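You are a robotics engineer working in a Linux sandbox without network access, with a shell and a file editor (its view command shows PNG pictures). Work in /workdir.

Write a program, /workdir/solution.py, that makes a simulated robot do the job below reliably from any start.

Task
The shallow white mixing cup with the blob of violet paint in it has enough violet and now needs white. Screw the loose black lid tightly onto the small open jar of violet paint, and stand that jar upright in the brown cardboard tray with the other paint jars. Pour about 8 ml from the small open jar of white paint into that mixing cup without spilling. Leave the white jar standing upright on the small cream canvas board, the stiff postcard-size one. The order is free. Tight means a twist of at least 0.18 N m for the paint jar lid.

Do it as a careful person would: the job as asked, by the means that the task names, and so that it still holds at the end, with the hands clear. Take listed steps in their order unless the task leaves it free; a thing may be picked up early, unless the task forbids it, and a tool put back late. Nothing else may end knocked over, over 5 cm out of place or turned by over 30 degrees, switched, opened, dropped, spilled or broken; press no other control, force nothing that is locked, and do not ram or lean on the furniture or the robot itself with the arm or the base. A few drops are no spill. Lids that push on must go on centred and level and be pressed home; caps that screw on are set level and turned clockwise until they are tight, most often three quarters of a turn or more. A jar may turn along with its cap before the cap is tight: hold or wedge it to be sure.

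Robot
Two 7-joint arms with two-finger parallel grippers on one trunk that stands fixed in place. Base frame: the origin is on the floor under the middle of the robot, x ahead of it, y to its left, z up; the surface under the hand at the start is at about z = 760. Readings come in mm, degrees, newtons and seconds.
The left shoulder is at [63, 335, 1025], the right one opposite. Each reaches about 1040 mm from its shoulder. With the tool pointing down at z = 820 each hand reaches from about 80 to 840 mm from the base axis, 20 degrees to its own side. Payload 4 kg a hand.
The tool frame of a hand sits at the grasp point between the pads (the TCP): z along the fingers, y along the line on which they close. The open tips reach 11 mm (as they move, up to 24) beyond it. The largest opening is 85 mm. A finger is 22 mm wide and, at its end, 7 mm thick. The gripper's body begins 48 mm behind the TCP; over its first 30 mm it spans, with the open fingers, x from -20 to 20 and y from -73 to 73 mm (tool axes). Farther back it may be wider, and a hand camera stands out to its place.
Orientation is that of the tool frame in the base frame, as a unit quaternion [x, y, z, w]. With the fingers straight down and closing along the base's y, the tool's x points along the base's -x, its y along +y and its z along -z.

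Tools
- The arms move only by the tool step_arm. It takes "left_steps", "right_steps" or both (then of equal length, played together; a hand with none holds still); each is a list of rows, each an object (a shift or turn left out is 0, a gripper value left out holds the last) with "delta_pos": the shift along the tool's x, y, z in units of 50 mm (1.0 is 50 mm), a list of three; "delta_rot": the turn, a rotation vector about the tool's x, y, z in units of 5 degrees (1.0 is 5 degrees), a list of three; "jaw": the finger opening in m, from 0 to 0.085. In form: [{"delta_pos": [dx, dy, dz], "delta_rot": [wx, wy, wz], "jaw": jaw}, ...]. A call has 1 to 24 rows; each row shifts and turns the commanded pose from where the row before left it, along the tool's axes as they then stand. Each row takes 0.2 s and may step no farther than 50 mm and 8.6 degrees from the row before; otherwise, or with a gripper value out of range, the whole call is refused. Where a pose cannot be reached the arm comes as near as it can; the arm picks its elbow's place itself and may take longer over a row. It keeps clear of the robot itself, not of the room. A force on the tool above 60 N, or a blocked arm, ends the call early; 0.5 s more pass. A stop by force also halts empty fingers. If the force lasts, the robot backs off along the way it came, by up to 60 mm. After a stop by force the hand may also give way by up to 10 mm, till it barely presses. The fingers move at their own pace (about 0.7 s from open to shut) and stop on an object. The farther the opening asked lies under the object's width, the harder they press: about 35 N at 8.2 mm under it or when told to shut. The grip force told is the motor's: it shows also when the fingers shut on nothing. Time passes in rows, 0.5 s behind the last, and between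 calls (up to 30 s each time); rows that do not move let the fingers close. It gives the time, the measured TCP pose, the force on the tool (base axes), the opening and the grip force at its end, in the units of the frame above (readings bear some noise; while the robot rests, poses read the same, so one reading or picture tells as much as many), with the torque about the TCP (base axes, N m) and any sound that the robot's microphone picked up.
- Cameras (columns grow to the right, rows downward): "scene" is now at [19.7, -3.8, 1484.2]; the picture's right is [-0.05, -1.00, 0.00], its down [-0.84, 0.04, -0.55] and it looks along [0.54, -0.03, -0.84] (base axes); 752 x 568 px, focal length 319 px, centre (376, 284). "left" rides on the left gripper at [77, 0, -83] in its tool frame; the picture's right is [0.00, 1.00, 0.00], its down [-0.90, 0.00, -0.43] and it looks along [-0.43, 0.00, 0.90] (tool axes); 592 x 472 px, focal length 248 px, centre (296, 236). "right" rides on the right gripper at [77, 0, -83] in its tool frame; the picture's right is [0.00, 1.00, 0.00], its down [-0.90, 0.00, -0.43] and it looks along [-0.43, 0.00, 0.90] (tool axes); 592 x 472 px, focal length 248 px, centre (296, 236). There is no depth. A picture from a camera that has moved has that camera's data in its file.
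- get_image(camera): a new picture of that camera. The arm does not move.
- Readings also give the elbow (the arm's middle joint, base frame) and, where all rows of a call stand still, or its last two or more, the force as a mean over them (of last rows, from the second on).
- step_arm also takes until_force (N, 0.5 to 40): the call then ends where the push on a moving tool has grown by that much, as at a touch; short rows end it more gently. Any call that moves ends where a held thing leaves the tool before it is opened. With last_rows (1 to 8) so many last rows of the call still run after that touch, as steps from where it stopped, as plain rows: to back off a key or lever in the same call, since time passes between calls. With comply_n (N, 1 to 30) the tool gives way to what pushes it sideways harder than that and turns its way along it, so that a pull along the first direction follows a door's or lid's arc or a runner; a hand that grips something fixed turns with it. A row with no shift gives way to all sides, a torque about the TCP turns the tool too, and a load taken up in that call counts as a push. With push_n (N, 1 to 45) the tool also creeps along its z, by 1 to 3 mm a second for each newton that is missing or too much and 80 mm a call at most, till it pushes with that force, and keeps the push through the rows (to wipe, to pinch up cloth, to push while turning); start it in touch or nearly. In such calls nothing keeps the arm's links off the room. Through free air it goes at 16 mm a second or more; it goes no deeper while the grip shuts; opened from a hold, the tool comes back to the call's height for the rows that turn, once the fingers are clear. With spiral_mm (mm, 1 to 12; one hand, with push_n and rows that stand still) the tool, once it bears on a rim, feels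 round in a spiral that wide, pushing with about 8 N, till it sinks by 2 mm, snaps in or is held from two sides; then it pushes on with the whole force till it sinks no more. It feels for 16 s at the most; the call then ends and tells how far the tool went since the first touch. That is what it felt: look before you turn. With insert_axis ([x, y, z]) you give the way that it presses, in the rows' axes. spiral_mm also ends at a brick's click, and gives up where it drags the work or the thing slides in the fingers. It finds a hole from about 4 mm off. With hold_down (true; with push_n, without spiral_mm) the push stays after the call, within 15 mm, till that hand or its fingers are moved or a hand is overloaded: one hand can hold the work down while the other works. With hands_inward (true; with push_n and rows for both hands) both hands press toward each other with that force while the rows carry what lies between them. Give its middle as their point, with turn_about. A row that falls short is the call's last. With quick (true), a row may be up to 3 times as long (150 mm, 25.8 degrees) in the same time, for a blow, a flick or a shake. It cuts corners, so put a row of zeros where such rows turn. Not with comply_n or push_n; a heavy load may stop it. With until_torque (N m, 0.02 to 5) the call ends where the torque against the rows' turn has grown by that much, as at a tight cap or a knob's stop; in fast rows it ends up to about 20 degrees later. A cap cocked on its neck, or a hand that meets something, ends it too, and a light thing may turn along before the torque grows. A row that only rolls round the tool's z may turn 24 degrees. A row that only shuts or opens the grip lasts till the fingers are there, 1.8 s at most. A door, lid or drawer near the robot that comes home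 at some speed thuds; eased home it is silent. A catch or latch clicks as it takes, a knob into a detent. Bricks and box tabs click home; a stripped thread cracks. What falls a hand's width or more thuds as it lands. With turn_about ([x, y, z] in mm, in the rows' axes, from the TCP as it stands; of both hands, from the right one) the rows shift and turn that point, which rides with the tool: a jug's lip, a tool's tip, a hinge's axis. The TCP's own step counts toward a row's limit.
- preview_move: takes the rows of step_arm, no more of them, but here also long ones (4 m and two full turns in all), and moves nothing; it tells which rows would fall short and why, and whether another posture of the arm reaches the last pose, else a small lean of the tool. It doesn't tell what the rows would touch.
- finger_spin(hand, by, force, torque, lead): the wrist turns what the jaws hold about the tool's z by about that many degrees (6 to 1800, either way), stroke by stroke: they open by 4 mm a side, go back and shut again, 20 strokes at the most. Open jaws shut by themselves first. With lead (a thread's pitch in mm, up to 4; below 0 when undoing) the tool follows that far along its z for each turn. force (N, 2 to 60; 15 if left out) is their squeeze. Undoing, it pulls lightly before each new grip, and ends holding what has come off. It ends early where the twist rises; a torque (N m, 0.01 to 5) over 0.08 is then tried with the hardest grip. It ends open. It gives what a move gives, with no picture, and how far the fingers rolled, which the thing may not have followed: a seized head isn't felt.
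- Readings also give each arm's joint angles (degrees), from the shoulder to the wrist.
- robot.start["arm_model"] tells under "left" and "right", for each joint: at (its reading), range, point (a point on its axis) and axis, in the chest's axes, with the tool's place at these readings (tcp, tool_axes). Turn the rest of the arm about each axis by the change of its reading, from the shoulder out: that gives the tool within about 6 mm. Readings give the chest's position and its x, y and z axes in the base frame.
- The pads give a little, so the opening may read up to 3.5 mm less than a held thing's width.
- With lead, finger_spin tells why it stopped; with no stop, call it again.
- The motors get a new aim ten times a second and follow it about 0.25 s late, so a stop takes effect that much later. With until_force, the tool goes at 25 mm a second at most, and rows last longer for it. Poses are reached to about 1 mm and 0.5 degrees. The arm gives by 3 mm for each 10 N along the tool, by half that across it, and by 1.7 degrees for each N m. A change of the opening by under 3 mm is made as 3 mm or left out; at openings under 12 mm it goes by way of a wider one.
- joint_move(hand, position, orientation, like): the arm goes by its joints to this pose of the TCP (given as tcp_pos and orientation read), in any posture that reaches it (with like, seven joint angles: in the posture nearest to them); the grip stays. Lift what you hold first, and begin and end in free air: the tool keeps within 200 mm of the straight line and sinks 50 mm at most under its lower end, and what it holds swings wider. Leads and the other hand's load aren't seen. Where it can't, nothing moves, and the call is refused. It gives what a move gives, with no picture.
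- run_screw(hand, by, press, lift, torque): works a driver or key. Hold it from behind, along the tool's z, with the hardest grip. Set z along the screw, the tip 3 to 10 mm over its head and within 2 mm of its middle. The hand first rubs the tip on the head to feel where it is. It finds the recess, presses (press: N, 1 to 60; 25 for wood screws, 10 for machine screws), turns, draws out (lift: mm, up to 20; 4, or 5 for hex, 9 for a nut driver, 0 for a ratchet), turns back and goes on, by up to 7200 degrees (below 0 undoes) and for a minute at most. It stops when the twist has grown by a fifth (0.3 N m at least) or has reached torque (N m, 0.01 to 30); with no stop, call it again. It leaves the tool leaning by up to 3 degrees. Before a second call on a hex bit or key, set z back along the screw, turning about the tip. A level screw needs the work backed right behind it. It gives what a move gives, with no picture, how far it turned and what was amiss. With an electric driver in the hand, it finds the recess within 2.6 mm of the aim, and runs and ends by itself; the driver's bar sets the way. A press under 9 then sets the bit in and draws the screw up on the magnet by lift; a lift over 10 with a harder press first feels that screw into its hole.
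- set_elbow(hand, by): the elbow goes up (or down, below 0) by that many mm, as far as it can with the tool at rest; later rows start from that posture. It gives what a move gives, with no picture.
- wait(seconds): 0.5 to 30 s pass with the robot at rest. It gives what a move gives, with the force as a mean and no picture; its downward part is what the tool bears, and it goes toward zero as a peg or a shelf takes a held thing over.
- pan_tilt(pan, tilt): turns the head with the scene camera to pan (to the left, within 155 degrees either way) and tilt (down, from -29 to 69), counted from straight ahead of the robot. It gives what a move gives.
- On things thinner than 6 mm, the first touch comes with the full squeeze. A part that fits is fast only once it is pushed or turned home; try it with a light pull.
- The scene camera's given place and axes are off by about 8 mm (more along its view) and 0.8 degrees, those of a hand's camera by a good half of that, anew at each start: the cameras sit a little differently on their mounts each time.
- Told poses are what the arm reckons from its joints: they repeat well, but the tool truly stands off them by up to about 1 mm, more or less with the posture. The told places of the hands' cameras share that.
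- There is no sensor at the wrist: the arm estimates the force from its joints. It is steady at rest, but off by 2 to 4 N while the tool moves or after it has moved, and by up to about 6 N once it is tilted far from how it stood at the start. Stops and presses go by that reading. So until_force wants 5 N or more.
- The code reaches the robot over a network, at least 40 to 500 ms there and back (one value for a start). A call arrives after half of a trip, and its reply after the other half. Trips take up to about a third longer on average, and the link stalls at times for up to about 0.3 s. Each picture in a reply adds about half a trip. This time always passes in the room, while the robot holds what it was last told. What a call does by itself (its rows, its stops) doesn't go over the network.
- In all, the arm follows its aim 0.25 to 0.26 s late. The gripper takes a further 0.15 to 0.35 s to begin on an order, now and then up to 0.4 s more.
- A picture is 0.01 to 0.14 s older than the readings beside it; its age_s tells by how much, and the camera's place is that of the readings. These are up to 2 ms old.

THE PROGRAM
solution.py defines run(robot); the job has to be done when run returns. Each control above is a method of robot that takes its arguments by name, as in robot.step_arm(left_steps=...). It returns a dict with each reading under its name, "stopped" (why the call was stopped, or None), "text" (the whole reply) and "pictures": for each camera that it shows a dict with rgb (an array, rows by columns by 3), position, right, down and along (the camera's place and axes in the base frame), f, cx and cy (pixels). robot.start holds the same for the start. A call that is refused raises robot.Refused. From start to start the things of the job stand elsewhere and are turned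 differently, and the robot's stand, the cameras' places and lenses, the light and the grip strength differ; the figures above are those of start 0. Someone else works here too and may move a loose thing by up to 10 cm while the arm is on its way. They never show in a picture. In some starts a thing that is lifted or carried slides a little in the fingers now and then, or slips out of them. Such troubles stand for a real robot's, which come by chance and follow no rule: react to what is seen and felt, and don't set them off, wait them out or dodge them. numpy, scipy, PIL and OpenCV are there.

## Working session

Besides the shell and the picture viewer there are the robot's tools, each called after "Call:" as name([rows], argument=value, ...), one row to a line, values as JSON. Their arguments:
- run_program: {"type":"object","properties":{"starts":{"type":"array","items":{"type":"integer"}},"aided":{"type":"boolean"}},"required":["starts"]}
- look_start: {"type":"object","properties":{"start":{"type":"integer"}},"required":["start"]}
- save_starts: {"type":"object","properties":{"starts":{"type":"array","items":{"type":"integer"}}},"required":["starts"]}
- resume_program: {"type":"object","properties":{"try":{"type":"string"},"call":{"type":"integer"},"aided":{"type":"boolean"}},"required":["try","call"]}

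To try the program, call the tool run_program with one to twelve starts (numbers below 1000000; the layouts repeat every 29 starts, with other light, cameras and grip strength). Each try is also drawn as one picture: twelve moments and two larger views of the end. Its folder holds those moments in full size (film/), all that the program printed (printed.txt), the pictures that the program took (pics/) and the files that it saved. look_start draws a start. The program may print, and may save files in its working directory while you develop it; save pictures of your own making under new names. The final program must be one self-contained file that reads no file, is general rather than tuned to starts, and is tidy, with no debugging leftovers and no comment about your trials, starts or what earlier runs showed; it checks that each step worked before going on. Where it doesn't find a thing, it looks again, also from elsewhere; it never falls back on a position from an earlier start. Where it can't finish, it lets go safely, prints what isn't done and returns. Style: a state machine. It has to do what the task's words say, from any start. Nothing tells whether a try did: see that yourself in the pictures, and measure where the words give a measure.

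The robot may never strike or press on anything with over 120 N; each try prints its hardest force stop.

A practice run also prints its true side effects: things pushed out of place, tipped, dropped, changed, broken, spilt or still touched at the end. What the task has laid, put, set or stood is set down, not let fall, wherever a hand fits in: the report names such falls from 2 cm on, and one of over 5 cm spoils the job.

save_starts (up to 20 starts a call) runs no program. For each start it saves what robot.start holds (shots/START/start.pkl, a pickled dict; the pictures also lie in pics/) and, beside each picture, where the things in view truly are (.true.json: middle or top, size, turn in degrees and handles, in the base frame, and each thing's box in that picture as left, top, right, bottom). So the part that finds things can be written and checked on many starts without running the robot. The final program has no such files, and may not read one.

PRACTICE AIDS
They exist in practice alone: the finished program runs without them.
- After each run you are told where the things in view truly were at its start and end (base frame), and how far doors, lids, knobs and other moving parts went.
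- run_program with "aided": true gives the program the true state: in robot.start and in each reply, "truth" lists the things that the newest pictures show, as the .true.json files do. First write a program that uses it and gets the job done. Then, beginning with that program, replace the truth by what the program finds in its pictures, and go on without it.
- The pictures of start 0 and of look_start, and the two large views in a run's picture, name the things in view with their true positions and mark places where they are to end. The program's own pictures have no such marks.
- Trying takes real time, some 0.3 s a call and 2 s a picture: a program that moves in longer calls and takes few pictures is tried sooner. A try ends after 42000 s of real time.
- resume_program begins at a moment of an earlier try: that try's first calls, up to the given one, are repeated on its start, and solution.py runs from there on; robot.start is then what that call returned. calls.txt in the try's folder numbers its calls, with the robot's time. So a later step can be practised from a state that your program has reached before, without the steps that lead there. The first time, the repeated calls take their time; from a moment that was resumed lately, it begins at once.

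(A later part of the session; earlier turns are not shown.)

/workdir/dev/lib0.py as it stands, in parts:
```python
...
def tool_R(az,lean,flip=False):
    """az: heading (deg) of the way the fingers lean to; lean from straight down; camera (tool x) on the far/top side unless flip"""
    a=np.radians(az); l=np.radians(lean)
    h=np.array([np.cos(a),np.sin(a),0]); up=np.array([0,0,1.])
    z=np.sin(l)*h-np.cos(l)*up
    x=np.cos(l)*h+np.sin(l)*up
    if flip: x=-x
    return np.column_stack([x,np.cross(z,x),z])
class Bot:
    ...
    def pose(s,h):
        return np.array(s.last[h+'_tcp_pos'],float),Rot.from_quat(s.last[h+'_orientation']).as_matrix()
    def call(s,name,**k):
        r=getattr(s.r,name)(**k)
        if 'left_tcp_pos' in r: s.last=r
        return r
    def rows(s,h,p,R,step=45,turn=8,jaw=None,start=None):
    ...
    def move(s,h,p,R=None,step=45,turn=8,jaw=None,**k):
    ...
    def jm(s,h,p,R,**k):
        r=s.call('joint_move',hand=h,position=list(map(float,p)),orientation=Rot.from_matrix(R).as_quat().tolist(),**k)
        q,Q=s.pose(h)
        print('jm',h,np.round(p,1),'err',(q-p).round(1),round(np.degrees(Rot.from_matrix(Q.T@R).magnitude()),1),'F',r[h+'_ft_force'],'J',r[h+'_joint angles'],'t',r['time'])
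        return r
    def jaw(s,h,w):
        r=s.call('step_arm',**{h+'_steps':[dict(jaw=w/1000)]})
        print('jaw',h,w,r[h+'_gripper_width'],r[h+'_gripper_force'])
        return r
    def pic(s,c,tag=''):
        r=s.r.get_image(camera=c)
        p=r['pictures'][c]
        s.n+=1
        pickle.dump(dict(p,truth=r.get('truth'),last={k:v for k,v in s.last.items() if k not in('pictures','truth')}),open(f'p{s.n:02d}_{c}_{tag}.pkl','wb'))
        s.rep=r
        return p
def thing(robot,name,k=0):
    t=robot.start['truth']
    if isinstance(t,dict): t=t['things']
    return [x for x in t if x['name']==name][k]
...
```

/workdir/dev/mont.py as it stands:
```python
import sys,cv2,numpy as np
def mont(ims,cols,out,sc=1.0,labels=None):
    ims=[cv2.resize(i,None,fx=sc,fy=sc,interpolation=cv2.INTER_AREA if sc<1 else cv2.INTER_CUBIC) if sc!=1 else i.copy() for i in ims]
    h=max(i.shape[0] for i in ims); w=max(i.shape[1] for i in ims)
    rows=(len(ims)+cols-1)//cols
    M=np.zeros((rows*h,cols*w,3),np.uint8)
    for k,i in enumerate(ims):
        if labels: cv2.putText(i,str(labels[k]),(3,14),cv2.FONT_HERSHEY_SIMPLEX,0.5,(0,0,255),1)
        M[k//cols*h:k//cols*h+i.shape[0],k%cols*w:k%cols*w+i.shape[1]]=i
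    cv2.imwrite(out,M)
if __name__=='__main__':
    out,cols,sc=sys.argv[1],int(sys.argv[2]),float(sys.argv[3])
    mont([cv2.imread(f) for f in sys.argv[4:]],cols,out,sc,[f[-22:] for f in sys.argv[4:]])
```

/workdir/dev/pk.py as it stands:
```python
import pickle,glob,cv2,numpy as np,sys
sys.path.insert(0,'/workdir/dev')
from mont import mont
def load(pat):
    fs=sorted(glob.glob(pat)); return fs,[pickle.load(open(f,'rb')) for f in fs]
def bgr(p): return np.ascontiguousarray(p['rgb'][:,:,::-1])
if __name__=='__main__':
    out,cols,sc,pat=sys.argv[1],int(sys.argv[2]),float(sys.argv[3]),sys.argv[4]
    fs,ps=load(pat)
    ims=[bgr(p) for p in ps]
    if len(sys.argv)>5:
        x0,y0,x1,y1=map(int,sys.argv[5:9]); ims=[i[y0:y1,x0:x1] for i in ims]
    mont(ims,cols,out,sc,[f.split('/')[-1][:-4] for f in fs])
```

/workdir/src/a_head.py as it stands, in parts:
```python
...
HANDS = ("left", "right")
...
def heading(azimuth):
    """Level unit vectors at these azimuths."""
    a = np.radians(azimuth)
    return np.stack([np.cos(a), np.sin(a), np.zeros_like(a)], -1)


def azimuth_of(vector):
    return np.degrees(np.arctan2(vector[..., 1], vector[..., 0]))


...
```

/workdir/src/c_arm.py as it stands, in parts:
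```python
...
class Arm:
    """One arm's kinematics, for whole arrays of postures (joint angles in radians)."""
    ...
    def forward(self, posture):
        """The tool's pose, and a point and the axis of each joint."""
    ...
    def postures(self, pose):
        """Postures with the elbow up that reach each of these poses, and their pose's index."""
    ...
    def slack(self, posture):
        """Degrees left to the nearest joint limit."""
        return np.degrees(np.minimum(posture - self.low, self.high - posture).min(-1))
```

View /workdir/dev/a.png

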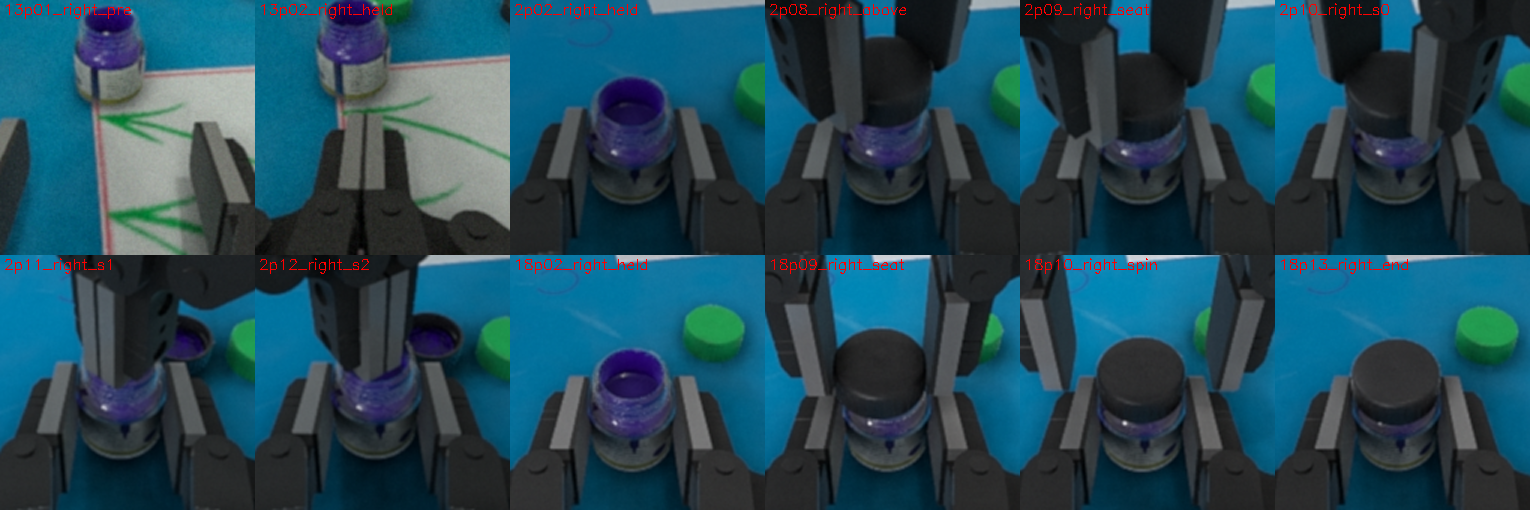

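```bash
cd /workdir; cat > dev/e4.py <<'EOF'
import builtins
LOG=open('log.txt','w')
def print(*a): builtins.print(*a,file=LOG,flush=True)
def enter(b,arm,h,p,R,want):
    q,_=arm.postures((np.array([p],float),R[None]))
    k=np.argmax(np.minimum(arm.slack(q),45)+arm.forward(q)[1][:,3,2]/30)
    b.jm(h,p,R,like=np.degrees(q[k]).tolist())
def rep(b,tag,r,pic=False):
    extra=[l[:170] for l in r['text'].split('\n') if not any(l.startswith(k) for k in('left_','right_','left j','right j','chest','head','time'))]
    R=b.pose('left')[1]; o=''
    if pic:
        b.pic('right',tag); o=[(t['centre'],t['yaw'],t['tilt']) for t in b.rep['truth'] if t['name']=='violet paint jar' or (t['name']=='paint jar lid' and t['centre'][0]<680)]
    print('#',tag,'p',(np.array(r['left_tcp_pos'])-V).round(1),'az',round(azimuth_of(R[:,0]),1),'w',r['left_gripper_width'],r['left_gripper_force'],'Fz',r['left_ft_force'][2],'Tz',r['left_ft_torque'][2],r['right_ft_torque'][2],o,extra)
def run(robot):
    global V
    b=Bot(robot); arms={h:Arm(robot.start,h) for h in HANDS}
    v=np.array(thing(robot,'violet paint jar')['centre']); v[2]=760; V=v
    tr=robot.start['truth']; tr=tr['things'] if isinstance(tr,dict) else tr
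    l=np.array([x['centre'] for x in tr if x['name']=='paint jar lid' and x['centre'][2]<770][0]); l[2]=760
    off={497:0,523:2.2,453:1.0}[int(round(v[0]))]
    az=85
    R=tool_R(az,66); g=v+[0,0,14]-R[:,2]*19; h=heading(np.array(az*1.))
    b.move('left',[400,450,1050])
    enter(b,arms['right'],'right',g-h*55+[0,0,150],R,0)
    b.move('right',g-h*45+[0,0,20],R,jaw=50); b.pic('right','pre')
    b.move('right',g+[0,0,3],R,step=15); b.move('right',g,R,step=15)
    b.jaw('right',0); b.pic('right','held')
    Rv=tool_R(az,0); tip=23.3
    enter(b,arms['left'],'left',l+[0,0,180],Rv,0)
    b.move('left',l+[0,0,80],Rv,jaw=45); b.pic('left','overlid')
    b.move('left',l+[0,0,tip+5],Rv,step=15); b.move('left',l+[0,0,tip+5],Rv); b.jaw('left',0); b.pic('left','lid')
    z0=b.pose('left')[0][2]-760
    b.move('left',l+[0,0,100],Rv); b.pic('left','lifted')
    o=np.array([off,off,0])
    Ra=tool_R(az+32,0)
    b.move('left',v+o+[0,0,100],Ra); b.pic('left','overjar')
    b.move('left',v+o+[0,0,z0+42],Ra,step=15); r=b.move('left',v+o+[0,0,z0+42],Ra); b.pic('left','above'); rep(b,'above%.1f'%z0,r,1)
    r=b.call('step_arm',left_steps=[{}]*2,push_n=8,spiral_mm=5); rep(b,'spiral',r,1)
    for k in range(14):
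        r=b.call('step_arm',left_steps=[dict(delta_rot=[0,0,0.8])]*16,until_torque=0.25,**(dict(push_n=5) if k==0 else {})); rep(b,'stroke%d'%k,r,1)
        if r['stopped']: break
        p=b.pose('left')[0]
        b.call('step_arm',left_steps=[dict(jaw=0.038)])
        r=b.call('step_arm',left_steps=b.rows('left',np.r_[p[:2],760+tip+36],Ra)); rep(b,' back',r)
        r=b.call('step_arm',left_steps=[dict(jaw=0)]); rep(b,' shut',r)
    p=b.pose('left')[0]
    b.call('step_arm',left_steps=[dict(jaw=0.038)])
    r=b.call('step_arm',left_steps=b.rows('left',np.r_[p[:2],760+tip+36],Ra)); rep(b,' back',r,1)
    r=b.call('step_arm',left_steps=[dict(jaw=0)]); rep(b,' shut',r,1)
    for k in range(14):
        r=b.call('step_arm',left_steps=[dict(delta_rot=[0,0,0.5 if k<8 else 1.2]),{},{},{}]); rep(b,'step%d'%k,r,1)
    b.jaw('left',45)
    r=b.move('left',v+[0,0,160],Rv); rep(b,'end',r,1)
    b.jaw('right',55); b.move('right',g-h*55+[0,0,20],R); b.move('right',g-h*55+[0,0,100],R)
EOF
cat dev/lib0.py src/a_head.py src/c_arm.py dev/e4.py > solution.py
```

```text
(no output)
```

Call:
run_program(starts=[13,18,2], aided=true)

```text
start 13: the program ran to its end; ended at 117 s after 81 calls; force stops 0; side effects: none; picture: runs/007_start13/film.png
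truly, at the start (base frame, mm): violet paint jar middle [497.0, 95.0, 779.0], turned 152.0 degrees; paint tray top [819.0, 33.0, 761.0], turned -15.0 degrees; white paint jar middle [363.0, 304.0, 779.0], turned -1.0 degrees; mixing cup middle [320.0, 201.0, 775.0], turned -177.0 degrees; postcard-size canvas board middle [250.0, -24.0, 762.0], turned -6.0 degrees; blank drawing sheet middle [545.0, 385.0, 760.0], its own corners [[464.0, 484.0, 760.0], [479.0, 275.0, 760.0], [626.0, 285.0, 760.0], [612.0, 495.0, 760.0]], 100% lying open; desk fan vanes middle [793.0, 537.0, 1025.0], turned to 0.0 degrees (shut 0.0, open 180.0); bottle cap middle [520.0, 200.0, 766.0], turned -90.0 degrees; grass painting middle [561.0, -1.0, 760.0], its own corners [[487.0, 103.0, 760.0], [490.0, -108.0, 760.0], [638.0, -105.0, 760.0], [637.0, 105.0, 760.0]], 100% lying open; pen cap middle [625.0, 593.0, 766.0], turned 5.0 degrees; paint jar lid middle [600.0, 190.0, 765.0], turned -90.0 degrees
truly, at the end (base frame, mm): violet paint jar middle [497.0, 96.0, 779.0], turned 156.0 degrees; paint tray top [819.0, 33.0, 761.0], turned -15.0 degrees; white paint jar middle [363.0, 304.0, 779.0], turned -1.0 degrees; mixing cup middle [320.0, 201.0, 775.0], turned -177.0 degrees; postcard-size canvas board middle [250.0, -24.0, 762.0], turned -6.0 degrees; paint jar lid middle [497.0, 96.0, 796.0], turned 11.0 degrees; grass painting middle [556.0, 5.0, 760.0], its own corners [[481.0, 108.0, 760.0], [486.0, -103.0, 760.0], [634.0, -98.0, 760.0], [631.0, 112.0, 760.0]], 100% lying open; bottle cap middle [520.0, 200.0, 766.0], turned -90.0 degrees; paint jar lid middle [740.0, 26.0, 796.0], turned -7.0 degrees; green paint jar middle [740.0, 26.0, 781.0], turned -7.0 degrees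; paint jar lid middle [753.0, 78.0, 796.0], turned -3.0 degrees; black paint jar middle [753.0, 78.0, 781.0], turned -3.0 degrees; paint jar lid middle [788.0, 13.0, 796.0], turned -29.0 degrees; red paint jar middle [788.0, 13.0, 781.0], turned -29.0 degrees; paint jar lid middle [802.0, 65.0, 796.0], turned -37.0 degrees; pink paint jar middle [802.0, 65.0, 781.0], turned -37.0 degrees
truly, parts that move: desk fan vanes turns from 0 (shut) to 180 (open) degrees: 0 at the start, 0 to 0 on the way, 0 at the end

start 18: the program ran to its end; ended at 138 s after 96 calls; force stops 0; side effects: none; picture: runs/007_start18/film.png
truly, at the start (base frame, mm): violet paint jar middle [523.0, 101.0, 779.0], turned 95.0 degrees; paint tray top [860.0, 14.0, 761.0], turned 74.0 degrees; white paint jar middle [405.0, 186.0, 779.0], turned -1.0 degrees; mixing cup middle [367.0, -38.0, 775.0], turned -169.0 degrees; postcard-size canvas board middle [416.0, -198.0, 762.0], turned -15.0 degrees; bottle cap middle [570.0, 150.0, 766.0], turned -90.0 degrees; grass painting middle [611.0, -50.0, 760.0], its own corners [[537.0, 53.0, 760.0], [540.0, -158.0, 760.0], [688.0, -154.0, 760.0], [687.0, 55.0, 760.0]], 100% lying open; spare mixing cup middle [610.0, -355.0, 775.0], turned -50.0 degrees; paint jar lid middle [650.0, 140.0, 765.0], turned -90.0 degrees; blank drawing sheet middle [595.0, 335.0, 760.0], its own corners [[514.0, 435.0, 760.0], [529.0, 225.0, 760.0], [676.0, 235.0, 760.0], [661.0, 445.0, 760.0]], 100% lying open
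truly, at the end (base frame, mm): violet paint jar middle [521.0, 99.0, 779.0], turned 84.0 degrees; paint tray top [860.0, 14.0, 761.0], turned 74.0 degrees; white paint jar middle [405.0, 186.0, 779.0], turned -1.0 degrees; mixing cup middle [367.0, -38.0, 775.0], turned -169.0 degrees; postcard-size canvas board middle [416.0, -198.0, 762.0], turned -15.0 degrees; paint jar lid middle [521.0, 99.0, 794.0], turned -159.0 degrees; bottle cap middle [570.0, 150.0, 766.0], turned -90.0 degrees; grass painting middle [611.0, -50.0, 760.0], its own corners [[537.0, 53.0, 760.0], [540.0, -158.0, 760.0], [688.0, -154.0, 760.0], [687.0, 55.0, 760.0]], 100% lying open; blank drawing sheet middle [595.0, 335.0, 760.0], its own corners [[514.0, 435.0, 760.0], [529.0, 225.0, 760.0], [676.0, 235.0, 760.0], [661.0, 445.0, 760.0]], 100% lying open; paint jar lid middle [813.0, -50.0, 796.0], turned 86.0 degrees; paint jar lid middle [827.0, -2.0, 796.0], turned 52.0 degrees; black paint jar middle [813.0, -50.0, 781.0], turned 86.0 degrees; pink paint jar middle [827.0, -2.0, 781.0], turned 52.0 degrees; small bottle cap middle [828.0, 171.0, 769.0], turned -10.0 degrees; pen drawer middle [454.0, 330.0, 656.0], slid to 0.0 (shut 0.0, open 320.0); wide bottle cap middle [828.0, 218.0, 768.0], turned -50.0 degrees
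truly, parts that move: pen drawer slides from 0 (shut) to 320 (open) mm: 0 at the start, 0 to 0 on the way, 0 at the end; desk fan vanes turns from 0 (shut) to 180 (open) degrees: 0 at the start, 0 to 0 on the way, 0 at the end

start 2: the program ran to its end; ended at 123 s after 76 calls; force stops 0; side effects: none; picture: runs/007_start2/film.png
truly, at the start (base frame, mm): violet paint jar middle [453.0, 170.0, 779.0], turned 96.0 degrees; paint tray top [847.0, -37.0, 761.0], turned -7.0 degrees; white paint jar middle [222.0, 227.0, 779.0], turned 114.0 degrees; mixing cup middle [351.0, -42.0, 775.0], turned 77.0 degrees; postcard-size canvas board middle [263.0, -174.0, 762.0], turned -18.0 degrees; bottle cap middle [520.0, 200.0, 766.0], turned -90.0 degrees; paint jar lid middle [600.0, 190.0, 765.0], turned -90.0 degrees; blank drawing sheet middle [545.0, 385.0, 760.0], its own corners [[464.0, 484.0, 760.0], [479.0, 275.0, 760.0], [626.0, 285.0, 760.0], [612.0, 495.0, 760.0]], 100% lying open; spare mixing cup middle [560.0, -305.0, 775.0], turned -50.0 degrees; grass painting middle [561.0, -1.0, 760.0], its own corners [[487.0, 103.0, 760.0], [490.0, -108.0, 760.0], [638.0, -105.0, 760.0], [637.0, 105.0, 760.0]], 100% lying open; water jar middle [720.0, -255.0, 804.0], turned -90.0 degrees; round paintbrush middle [572.0, -400.0, 771.0], turned 0.0 degrees
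truly, at the end (base frame, mm): violet paint jar middle [455.0, 170.0, 779.0], turned 96.0 degrees; paint tray top [847.0, -37.0, 761.0], turned -7.0 degrees; white paint jar middle [222.0, 227.0, 779.0], turned 114.0 degrees; mixing cup middle [351.0, -42.0, 775.0], turned 77.0 degrees; postcard-size canvas board middle [263.0, -174.0, 762.0], turned -18.0 degrees; paint jar lid middle [448.0, 125.0, 765.0], turned -157.0 degrees; bottle cap middle [520.0, 200.0, 766.0], turned -90.0 degrees; grass painting middle [561.0, -1.0, 760.0], its own corners [[487.0, 103.0, 760.0], [490.0, -108.0, 760.0], [638.0, -105.0, 760.0], [637.0, 105.0, 760.0]], 100% lying open; blank drawing sheet middle [545.0, 385.0, 760.0], its own corners [[464.0, 484.0, 760.0], [479.0, 275.0, 760.0], [626.0, 285.0, 760.0], [612.0, 495.0, 760.0]], 100% lying open; paint jar lid middle [776.0, -2.0, 796.0], turned 5.0 degrees; black paint jar middle [776.0, -2.0, 781.0], turned 5.0 degrees; small bottle cap middle [778.0, 221.0, 769.0], turned -10.0 degrees; paint jar lid middle [769.0, -56.0, 796.0], turned 1.0 degrees; wide bottle cap middle [778.0, 268.0, 768.0], turned -50.0 degrees; green paint jar middle [769.0, -55.0, 781.0], turned 1.0 degrees; bottle cap middle [778.0, 315.0, 768.0], turned -90.0 degrees
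truly, parts that move: desk fan vanes turns from 0 (shut) to 180 (open) degrees: 0 at the start, 0 to 0 on the way, 0 at the end
```

```bash
cd /workdir; for s in 13 18 2; do echo == $s; grep -E '^(move right|jaw right)' runs/007_start$s/log.txt | sed 's/J \[.*//' | sed -n 2,4p;  grep '^#' runs/007_start$s/log.txt | grep -v ' back' | sed 's/\.0,/,/g; s/\.0\]/]/g; s/\[\]//g; s/stopped in row \([0-9]*\) (left hand): \(.\{30\}\)[^"]*/STOP \1 \2/' | cut -c1-330; done
```

```text
== 13
move right [495.5  77.7 784.7] err [ 0.  -0.2  0.4] 0.3 F [-1.1, -3.2, -2.3] 
move right [495.5  77.7 781.7] err [ 0.3 -0.3  0.4] 0.1 F [0.0, -2.3, -1.7] 
jaw right 0 31.2 27.1
# above27.5 p [ 0.7 -0.2 69.8] az 117.2 w 28.9 27.0 Fz -0.6 Tz 0.25 0.07 [([497, 95, 779], 153, 0), ([497, 96, 808], -55, 1)] 
# spiral p [ 1.8  1.5 59.9] az 117.7 w 28.9 27.2 Fz 8.0 Tz 0.11 -0.05 [([498, 97, 779], 155, 0), ([498, 97, 798], -54, 0)] ['the left tool went since the first touch: [0.5, 2.3, 0]']
# stroke0 p [ 0.9  0.8 59.2] az 53.8 w 28.9 26.4 Fz 4.3 Tz 0.14 -0.09 [([498, 96, 779], 155, 0), ([498, 96, 797], -118, 1)] 
#  shut p [ 0.7  1.8 56.2] az 116.9 w 29.3 26.8 Fz 0.1 Tz 0.07 0.0  
# stroke1 p [ 1.2  2.5 56. ] az 53.0 w 29.3 26.6 Fz -0.7 Tz 0.17 -0.13 [([497, 96, 779], 155, 0), ([497, 97, 797], 178, 1)] 
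#  shut p [ 0.7  1.9 59.3] az 117.2 w 29.3 26.9 Fz 0.1 Tz 0.02 0.04  
# stroke2 p [ 1.3  1.7 59. ] az 53.2 w 29.3 26.9 Fz -0.7 Tz 0.12 0.12 [([497, 96, 779], 155, 0), ([497, 96, 796], 114, 0)] 
#  shut p [ 0.9  1.8 59.6] az 116.8 w 29.3 26.9 Fz -1.1 Tz -0.03 0.12  
# stroke3 p [ 0.6  1.6 59.3] az 69.6 w 29.3 26.7 Fz -1.2 Tz 0.12 0.11 [([497, 96, 779], 156, 0), ([497, 96, 796], 67, 0)] ['STOP 13 the torque grew by the amount 
#  shut p [ 0.8  1.3 59.6] az 116.8 w 28.9 26.6 Fz -0.3 Tz 0.02 0.03 [([498, 96, 779], 155, 1), ([498, 96, 796], 66, 1)] 
# step0 p [ 0.5  1.3 59.7] az 114.5 w 28.9 26.8 Fz -0.7 Tz 0.1 0.01 [([498, 96, 779], 155, 0), ([498, 96, 796], 64, 1)] 
# step1 p [ 0.9  1.3 59.6] az 111.9 w 28.9 27.0 Fz -0.1 Tz 0.11 -0.01 [([498, 96, 779], 155, 1), ([498, 96, 796], 61, 1)] 
# step2 p [ 0.4  1.2 59.6] az 109.4 w 28.9 26.5 Fz -1.5 Tz 0.0 0.02 [([497, 96, 779], 155, 0), ([497, 96, 796], 59, 0)] 
# step3 p [ 0.5  1.1 59.7] az 107.2 w 28.9 26.8 Fz -0.6 Tz -0.09 0.01 [([498, 96, 779], 155, 0), ([498, 96, 796], 57, 0)] 
# step4 p [ 0.9  1.1 59.6] az 104.7 w 28.9 26.2 Fz 0.3 Tz -0.07 -0.03 [([498, 96, 779], 155, 0), ([498, 96, 796], 54, 1)] 
# step5 p [ 0.6  1.1 59.6] az 102.1 w 28.9 27.2 Fz -0.5 Tz 0.03 -0.02 [([498, 96, 779], 155, 0), ([498, 96, 796], 52, 1)] 
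# step6 p [ 0.5  1.1 59.6] az 99.4 w 28.9 27.0 Fz -0.1 Tz 0.02 0.0 [([497, 96, 779], 156, 0), ([497, 96, 796], 49, 0)] 
# step7 p [ 0.4  1.5 59.6] az 96.9 w 28.9 26.6 Fz -0.9 Tz 0.09 0.14 [([497, 96, 779], 156, 0), ([497, 96, 796], 46, 1)] 
# step8 p [ 0.5  1.4 59.5] az 91.1 w 28.9 27.1 Fz -0.9 Tz 0.06 0.15 [([497, 96, 779], 156, 1), ([497, 96, 796], 41, 1)] 
# step9 p [ 0.5  1.2 59.4] az 85.2 w 28.9 26.9 Fz -0.1 Tz 0.14 0.18 [([497, 96, 779], 156, 1), ([497, 96, 796], 35, 1)] 
# step10 p [ 0.9  1.2 59.4] az 79.0 w 28.9 26.7 Fz -0.2 Tz 0.05 0.12 [([498, 96, 779], 156, 1), ([498, 96, 796], 29, 1)] 
# step11 p [ 0.6  1.2 59.4] az 72.9 w 28.9 26.9 Fz -1.3 Tz 0.04 0.13 [([497, 96, 779], 156, 0), ([497, 96, 796], 22, 0)] 
# step12 p [ 0.7  1.1 59.3] az 67.2 w 28.9 26.7 Fz -1.1 Tz 0.09 0.16 [([497, 96, 779], 156, 0), ([497, 96, 796], 17, 1)] 
# step13 p [ 0.5  1.6 59.3] az 61.2 w 28.9 27.3 Fz -0.9 Tz 0.11 0.25 [([497, 96, 779], 156, 0), ([497, 96, 796], 11, 1)] 
# end p [  0.3   0.4 159.2] az 84.7 w 44.8 0.0 Fz -0.8 Tz -0.05 0.2 [([497, 96, 779], 156, 1), ([497, 96, 796], 11, 1)] 
== 18
move right [521.5  83.7 784.7] err [ 0.4 -0.   0.2] 0.3 F [-1.4, -1.1, -4.8] 
move right [521.5  83.7 781.7] err [ 0.4 -0.5 -0.3] 0.4 F [-1.7, -1.6, -3.7] 
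jaw right 0 30.7 24.7
# above28.8 p [ 2.   1.9 70.6] az 117.0 w 28.9 24.8 Fz 0.3 Tz 0.09 -0.13 [([522, 101, 779], 95, 0), ([525, 103, 807], -56, 0)] 
# spiral p [-2.1  1.8 60.9] az 116.9 w 28.9 24.5 Fz -0.9 Tz 0.02 0.04 [([521, 102, 779], 97, 0), ([521, 102, 798], -56, 0)] ['the left tool went since the first touch: [-4, -0.2, -5.4]', 'STOP 2 it sank and bears again, or is
# stroke0 p [-1.4  1.7 60.6] az 53.0 w 28.9 25.1 Fz 4.7 Tz 0.15 -0.06 [([521, 102, 779], 97, 0), ([521, 102, 797], -120, 1)] 
#  shut p [-2.1  1.3 57.8] az 117.1 w 29.1 24.8 Fz 2.2 Tz 0.08 -0.08  
# stroke1 p [-1.7  1.5 57.4] az 52.7 w 29.1 24.2 Fz 0.0 Tz 0.15 -0.25 [([521, 102, 779], 97, 0), ([521, 102, 797], 176, 0)] 
#  shut p [-1.8  1.3 59.2] az 117.3 w 29.1 25.4 Fz -0.4 Tz 0.05 -0.27  
# stroke2 p [-1.5  1.5 58.6] az 53.3 w 29.1 24.2 Fz -0.8 Tz 0.08 -0.19 [([521, 102, 779], 97, 0), ([521, 102, 796], 112, 0)] 
#  shut p [-1.7  1.7 59.9] az 117.0 w 29.1 24.3 Fz -1.0 Tz 0.08 -0.17  
# stroke3 p [-1.2  1.7 59.4] az 53.0 w 29.1 24.9 Fz -0.7 Tz 0.04 -0.27 [([521, 102, 779], 97, 0), ([521, 102, 796], 48, 0)] 
#  shut p [-1.   1.1 60. ] az 116.6 w 29.1 25.1 Fz -1.1 Tz 0.12 -0.25  
# stroke4 p [-1.1  1.2 59.6] az 52.9 w 29.1 25.0 Fz -0.6 Tz 0.11 -0.14 [([522, 102, 779], 97, 0), ([522, 102, 795], -16, 0)] 
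#  shut p [-1.7  1.2 59.2] az 117.1 w 28.9 25.0 Fz -0.5 Tz 0.14 -0.03  
# stroke5 p [-1.4  1.1 59.3] az 53.2 w 28.9 25.4 Fz 0.2 Tz 0.11 0.01 [([521, 102, 779], 97, 0), ([521, 102, 795], -79, 0)] 
#  shut p [-1.7  1.8 59.8] az 116.7 w 29.1 25.3 Fz -1.7 Tz -0.05 0.03  
# stroke6 p [-1.3  1.7 59.5] az 73.3 w 29.1 25.3 Fz 0.3 Tz 0.16 -0.18 [([521, 102, 779], 98, 0), ([521, 102, 794], -123, 0)] ['STOP 12 the torque grew by the amount 
#  shut p [-1.7  1.1 59.2] az 117.4 w 29.1 24.7 Fz -0.2 Tz -0.11 -0.17 [([521, 102, 779], 98, 0), ([521, 102, 794], -123, 0)] 
# step0 p [-1.6  1.2 59.2] az 115.1 w 29.1 24.8 Fz -0.7 Tz 0.06 -0.3 [([521, 102, 779], 97, 0), ([521, 102, 794], -125, 0)] 
# step1 p [-1.5  1.2 59.2] az 112.6 w 29.1 24.9 Fz -1.3 Tz 0.04 -0.31 [([522, 102, 779], 97, 0), ([522, 102, 794], -128, 0)] 
# step2 p [-1.5  1.1 59.2] az 110.3 w 29.1 24.5 Fz -1.2 Tz 0.06 -0.34 [([522, 102, 779], 97, 0), ([522, 102, 794], -130, 0)] 
# step3 p [-1.4  1.1 59.1] az 107.7 w 29.1 24.9 Fz 0.4 Tz 0.2 -0.36 [([522, 102, 779], 97, 0), ([522, 102, 794], -132, 0)] 
# step4 p [-1.3  1.1 59.1] az 105.4 w 29.1 25.0 Fz -1.2 Tz 0.24 -0.37 [([522, 102, 779], 97, 0), ([522, 102, 794], -135, 0)] 
# step5 p [-1.3  1.  59.1] az 102.8 w 29.1 24.5 Fz -1.2 Tz 0.24 -0.45 [([522, 102, 779], 97, 0), ([522, 102, 794], -137, 0)] 
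# step6 p [-1.2  1.1 59.1] az 100.6 w 29.1 24.6 Fz -0.2 Tz 0.22 -0.47 [([522, 102, 779], 97, 0), ([522, 102, 794], -140, 0)] 
# step7 p [-1.2  1.1 59.1] az 97.9 w 29.1 24.7 Fz -0.5 Tz 0.23 -0.5 [([522, 102, 779], 97, 0), ([522, 102, 794], -142, 0)] 
# step8 p [-0.9  1.2 59.3] az 92.3 w 29.1 24.2 Fz -0.2 Tz 0.53 -0.7 [([522, 102, 779], 97, 0), ([522, 102, 794], -148, 0)] 
# step9 p [-0.4  2.  59.1] az 86.2 w 29.1 25.3 Fz -1.3 Tz 0.41 -0.62 [([522, 101, 779], 97, 0), ([522, 101, 794], -147, 0)] 
# step10 p [-1.1  1.4 59.2] az 80.0 w 29.1 24.7 Fz -0.8 Tz 0.4 -0.68 [([521, 101, 779], 91, 0), ([521, 101, 794], -153, 0)] 
# step11 p [-1.   1.9 59.5] az 73.9 w 28.9 24.8 Fz -1.6 Tz 0.53 -0.49 [([521, 100, 779], 91, 0), ([521, 100, 795], -153, 0)] 
# step12 p [-0.2  2.6 59.2] az 68.7 w 28.9 25.3 Fz -1.6 Tz 0.7 -0.54 [([521, 100, 779], 90, 0), ([521, 100, 794], -154, 0)] 
# step13 p [-0.3  1.4 59.1] az 61.8 w 28.9 25.2 Fz -0.7 Tz 0.32 -0.45 [([521, 99, 779], 83, 1), ([521, 99, 794], -161, 1)] 
# end p [  0.2   0.2 160.4] az 85.4 w 44.7 0.0 Fz -1.6 Tz 0.11 -0.11 [([521, 99, 779], 83, 1), ([521, 99, 794], -160, 1)] 
== 2
move right [451.5 152.7 784.7] err [-0.2  0.3  0.2] 0.3 F [0.8, 0.3, 2.2] 
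move right [451.5 152.7 781.7] err [ 0.1 -0.2 -0.3] 0.4 F [-0.9, -1.4, 0.8] 
jaw right 0 30.8 37.0
# above28.1 p [ 1.5  0.  70. ] az 116.9 w 29.2 37.0 Fz -0.5 Tz 0.11 -0.21 [([453, 170, 779], 97, 0), ([454, 171, 807], -58, 0)] 
# spiral p [ 7.3 -2.2 65.8] az 117.0 w 29.2 36.8 Fz 7.6 Tz -0.12 -0.02 [([453, 170, 779], 97, 0), ([460, 168, 803], -58, 0)] ['the left tool went since the first touch: [5, -2.7, 0.1]']
# stroke0 p [ 5.8 -4.  65.8] az 53.4 w 29.2 36.8 Fz 3.2 Tz 0.08 -0.02 [([453, 170, 779], 97, 0), ([459, 166, 803], -121, 0)] 
#  shut p [ 5.  -3.8 56.8] az 116.7 w 30.0 36.6 Fz 0.3 Tz 0.04 0.02  
# stroke1 p [ 3.  -3.5 57. ] az 52.7 w 30.0 36.5 Fz 3.6 Tz -0.02 0.0 [([455, 169, 779], 97, 0), ([455, 166, 801], 173, 22)] 
#  shut p [ 4.  -4.8 57.2] az 117.1 w 24.0 36.8 Fz 0.7 Tz -0.11 0.05  
# stroke2 p [ 4.  -4.7 57. ] az 112.0 w 23.6 36.5 Fz 0.5 Tz -0.27 0.31 [([455, 170, 779], 97, 0), ([448, 125, 765], -157, 180)] ['STOP 3 the torque grew by the amount 
#  shut p [ 2.6 -6.1 61.6] az 116.9 w 0.0 27.1 Fz 4.2 Tz 0.01 0.03 [([456, 170, 779], 96, 0), ([448, 125, 765], -157, 180)] 
# step0 p [ 3.3 -5.9 61.4] az 114.6 w 0.0 26.8 Fz 3.1 Tz 0.05 0.02 [([456, 170, 779], 96, 0), ([448, 125, 765], -157, 180)] 
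# step1 p [ 3.7 -5.7 61.4] az 112.0 w 0.0 27.2 Fz 2.9 Tz 0.07 0.0 [([456, 170, 779], 96, 0), ([448, 125, 765], -157, 180)] 
# step2 p [ 3.8 -5.1 61.4] az 109.5 w 0.0 27.3 Fz 2.9 Tz -0.01 -0.01 [([455, 170, 779], 96, 0), ([448, 125, 765], -157, 180)] 
# step3 p [ 3.9 -5.2 61.4] az 107.1 w 0.0 26.5 Fz 1.7 Tz 0.06 0.03 [([455, 170, 779], 96, 0), ([448, 125, 765], -157, 180)] 
# step4 p [ 4.  -5.1 61.4] az 104.5 w 0.0 27.4 Fz 2.4 Tz 0.12 0.01 [([455, 170, 779], 96, 0), ([448, 125, 765], -157, 180)] 
# step5 p [ 3.9 -5.1 61.4] az 102.1 w 0.0 26.9 Fz 2.9 Tz -0.05 0.03 [([455, 170, 779], 96, 0), ([448, 125, 765], -157, 180)] 
# step6 p [ 4.  -5.1 61.4] az 99.5 w 0.0 27.0 Fz 2.4 Tz -0.06 0.04 [([455, 170, 779], 96, 0), ([448, 125, 765], -157, 180)] 
# step7 p [ 4.  -5.1 61.4] az 97.3 w 0.0 26.6 Fz 3.2 Tz 0.0 0.0 [([455, 170, 779], 96, 0), ([448, 125, 765], -157, 180)] 
# step8 p [ 4.1 -5.2 61.5] az 91.1 w 0.0 27.1 Fz 3.3 Tz 0.03 0.06 [([455, 170, 779], 96, 0), ([448, 125, 765], -157, 180)] 
# step9 p [ 4.  -5.3 61.4] az 85.1 w 0.0 27.0 Fz 4.6 Tz 0.05 0.04 [([455, 170, 779], 96, 0), ([448, 125, 765], -157, 180)] 
# step10 p [ 4.2 -5.  61.4] az 79.0 w 0.0 27.3 Fz 4.6 Tz 0.01 0.05 [([455, 170, 779], 96, 0), ([448, 125, 765], -157, 180)] 
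# step11 p [ 3.8 -5.4 61.5] az 73.2 w 0.0 27.2 Fz 1.1 Tz -0.04 0.03 [([455, 170, 779], 96, 0), ([448, 125, 765], -157, 180)] ['STOP 3 the held thing left the tool; 
# step12 p [ 4.  -5.5 61.6] az 67.3 w 0.0 30.2 Fz -0.3 Tz 0.02 0.06 [([455, 170, 779], 96, 0), ([448, 125, 765], -157, 180)] 
# step13 p [ 3.9 -5.6 61.7] az 61.5 w 0.0 29.7 Fz -0.7 Tz -0.04 0.03 [([455, 170, 779], 96, 0), ([448, 125, 765], -157, 180)] 
# end p [ -0.8   0.2 160.1] az 84.9 w 45.6 0.0 Fz -1.3 Tz -0.02 0.03 [([455, 170, 779], 96, 0), ([448, 125, 765], -157, 180)] 
```

```bash
cd /workdir; python3 - <<'EOF'
import sys; sys.path.insert(0,'/workdir/dev')
from pk import *
fs,ps=load('/workdir/runs/007_start18/p*.pkl')
for f,p in list(zip(fs,ps))[5:17]:
    l=p['last']; print(f.split('/')[-1][:-4],l['left_ft_force'],l['left_ft_torque'],l['right_ft_force'],l['right_ft_torque'],l['right_tcp_pos'])
ims=[bgr(ps[k]) for k in (8,)]+[cv2.resize(bgr(ps[k])[170:330,216:376],(472,472),interpolation=cv2.INTER_CUBIC) for k in (5,)]
fs2,ps2=load('/workdir/runs/007_start2/p*.pkl')
ims+=[cv2.resize(bgr(ps2[k])[170:330,216:376],(472,472),interpolation=cv2.INTER_CUBIC) for k in (5,)]
cv2.imwrite('/workdir/dev/a.png',np.hstack(ims))
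EOF
ls runs/007_start18/film
```

```text
p06_left_overjar [-0.9, 0.3, -0.6] [-0.37, -0.23, 0.02] [-0.7, -2.0, -3.6] [0.34, -0.16, -0.15] [520.8, 83.2, 781.6]
p07_left_above [0.5, -0.3, 0.3] [-0.11, -0.23, 0.09] [-1.0, -2.2, -3.4] [0.35, -0.16, -0.13] [520.8, 83.2, 781.6]
p08_right_above28.8 [0.5, -0.3, 0.3] [-0.11, -0.23, 0.09] [-1.0, -2.2, -3.4] [0.35, -0.16, -0.13] [520.8, 83.2, 781.6]
p09_right_spiral [1.5, -0.2, -0.9] [-0.09, -0.03, 0.02] [-1.2, -0.8, -4.1] [0.44, -0.09, 0.04] [520.4, 84.0, 781.5]
p10_right_stroke0 [-1.7, 0.1, 4.7] [0.02, -0.05, 0.15] [-0.2, -1.9, -4.1] [0.45, -0.08, -0.06] [520.5, 83.8, 781.4]
p11_right_stroke1 [0.5, 0.2, 0.0] [-0.26, 0.01, 0.15] [-0.6, -0.5, -4.9] [0.48, -0.13, -0.25] [520.4, 84.1, 781.5]
p12_right_stroke2 [0.9, 0.9, -0.8] [-0.28, -0.23, 0.08] [-1.7, -1.6, -5.0] [0.53, -0.01, -0.19] [520.3, 83.8, 781.4]
p13_right_stroke3 [-0.1, -0.4, -0.7] [-0.25, -0.28, 0.04] [-2.7, -1.3, -4.8] [0.53, -0.06, -0.27] [520.3, 84.1, 781.4]
p14_right_stroke4 [-3.0, 0.2, -0.6] [-0.11, -0.1, 0.11] [1.2, 0.5, -3.5] [0.38, 0.11, -0.14] [520.9, 84.1, 781.5]
p15_right_stroke5 [0.0, 0.9, 0.2] [-0.37, -0.19, 0.11] [-0.9, -1.2, -2.0] [0.52, -0.14, 0.01] [520.5, 83.9, 781.8]
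p16_right_stroke6 [-1.1, 1.6, 0.3] [-0.32, -0.2, 0.16] [-1.0, -1.9, -4.4] [0.51, -0.03, -0.18] [520.5, 83.8, 781.4]
p17_right_ back [-1.3, 2.3, -1.2] [-0.28, -0.31, -0.09] [-1.4, -1.8, -4.6] [0.48, -0.18, -0.2] [520.4, 83.9, 781.4]
00_0s.png
01_32s.png
02_38s.png
03_53s.png
04_58s.png
05_71s.png
06_80s.png
07_98s.png
08_107s.png
09_120s.png
10_127s.png
11_138s.png
```

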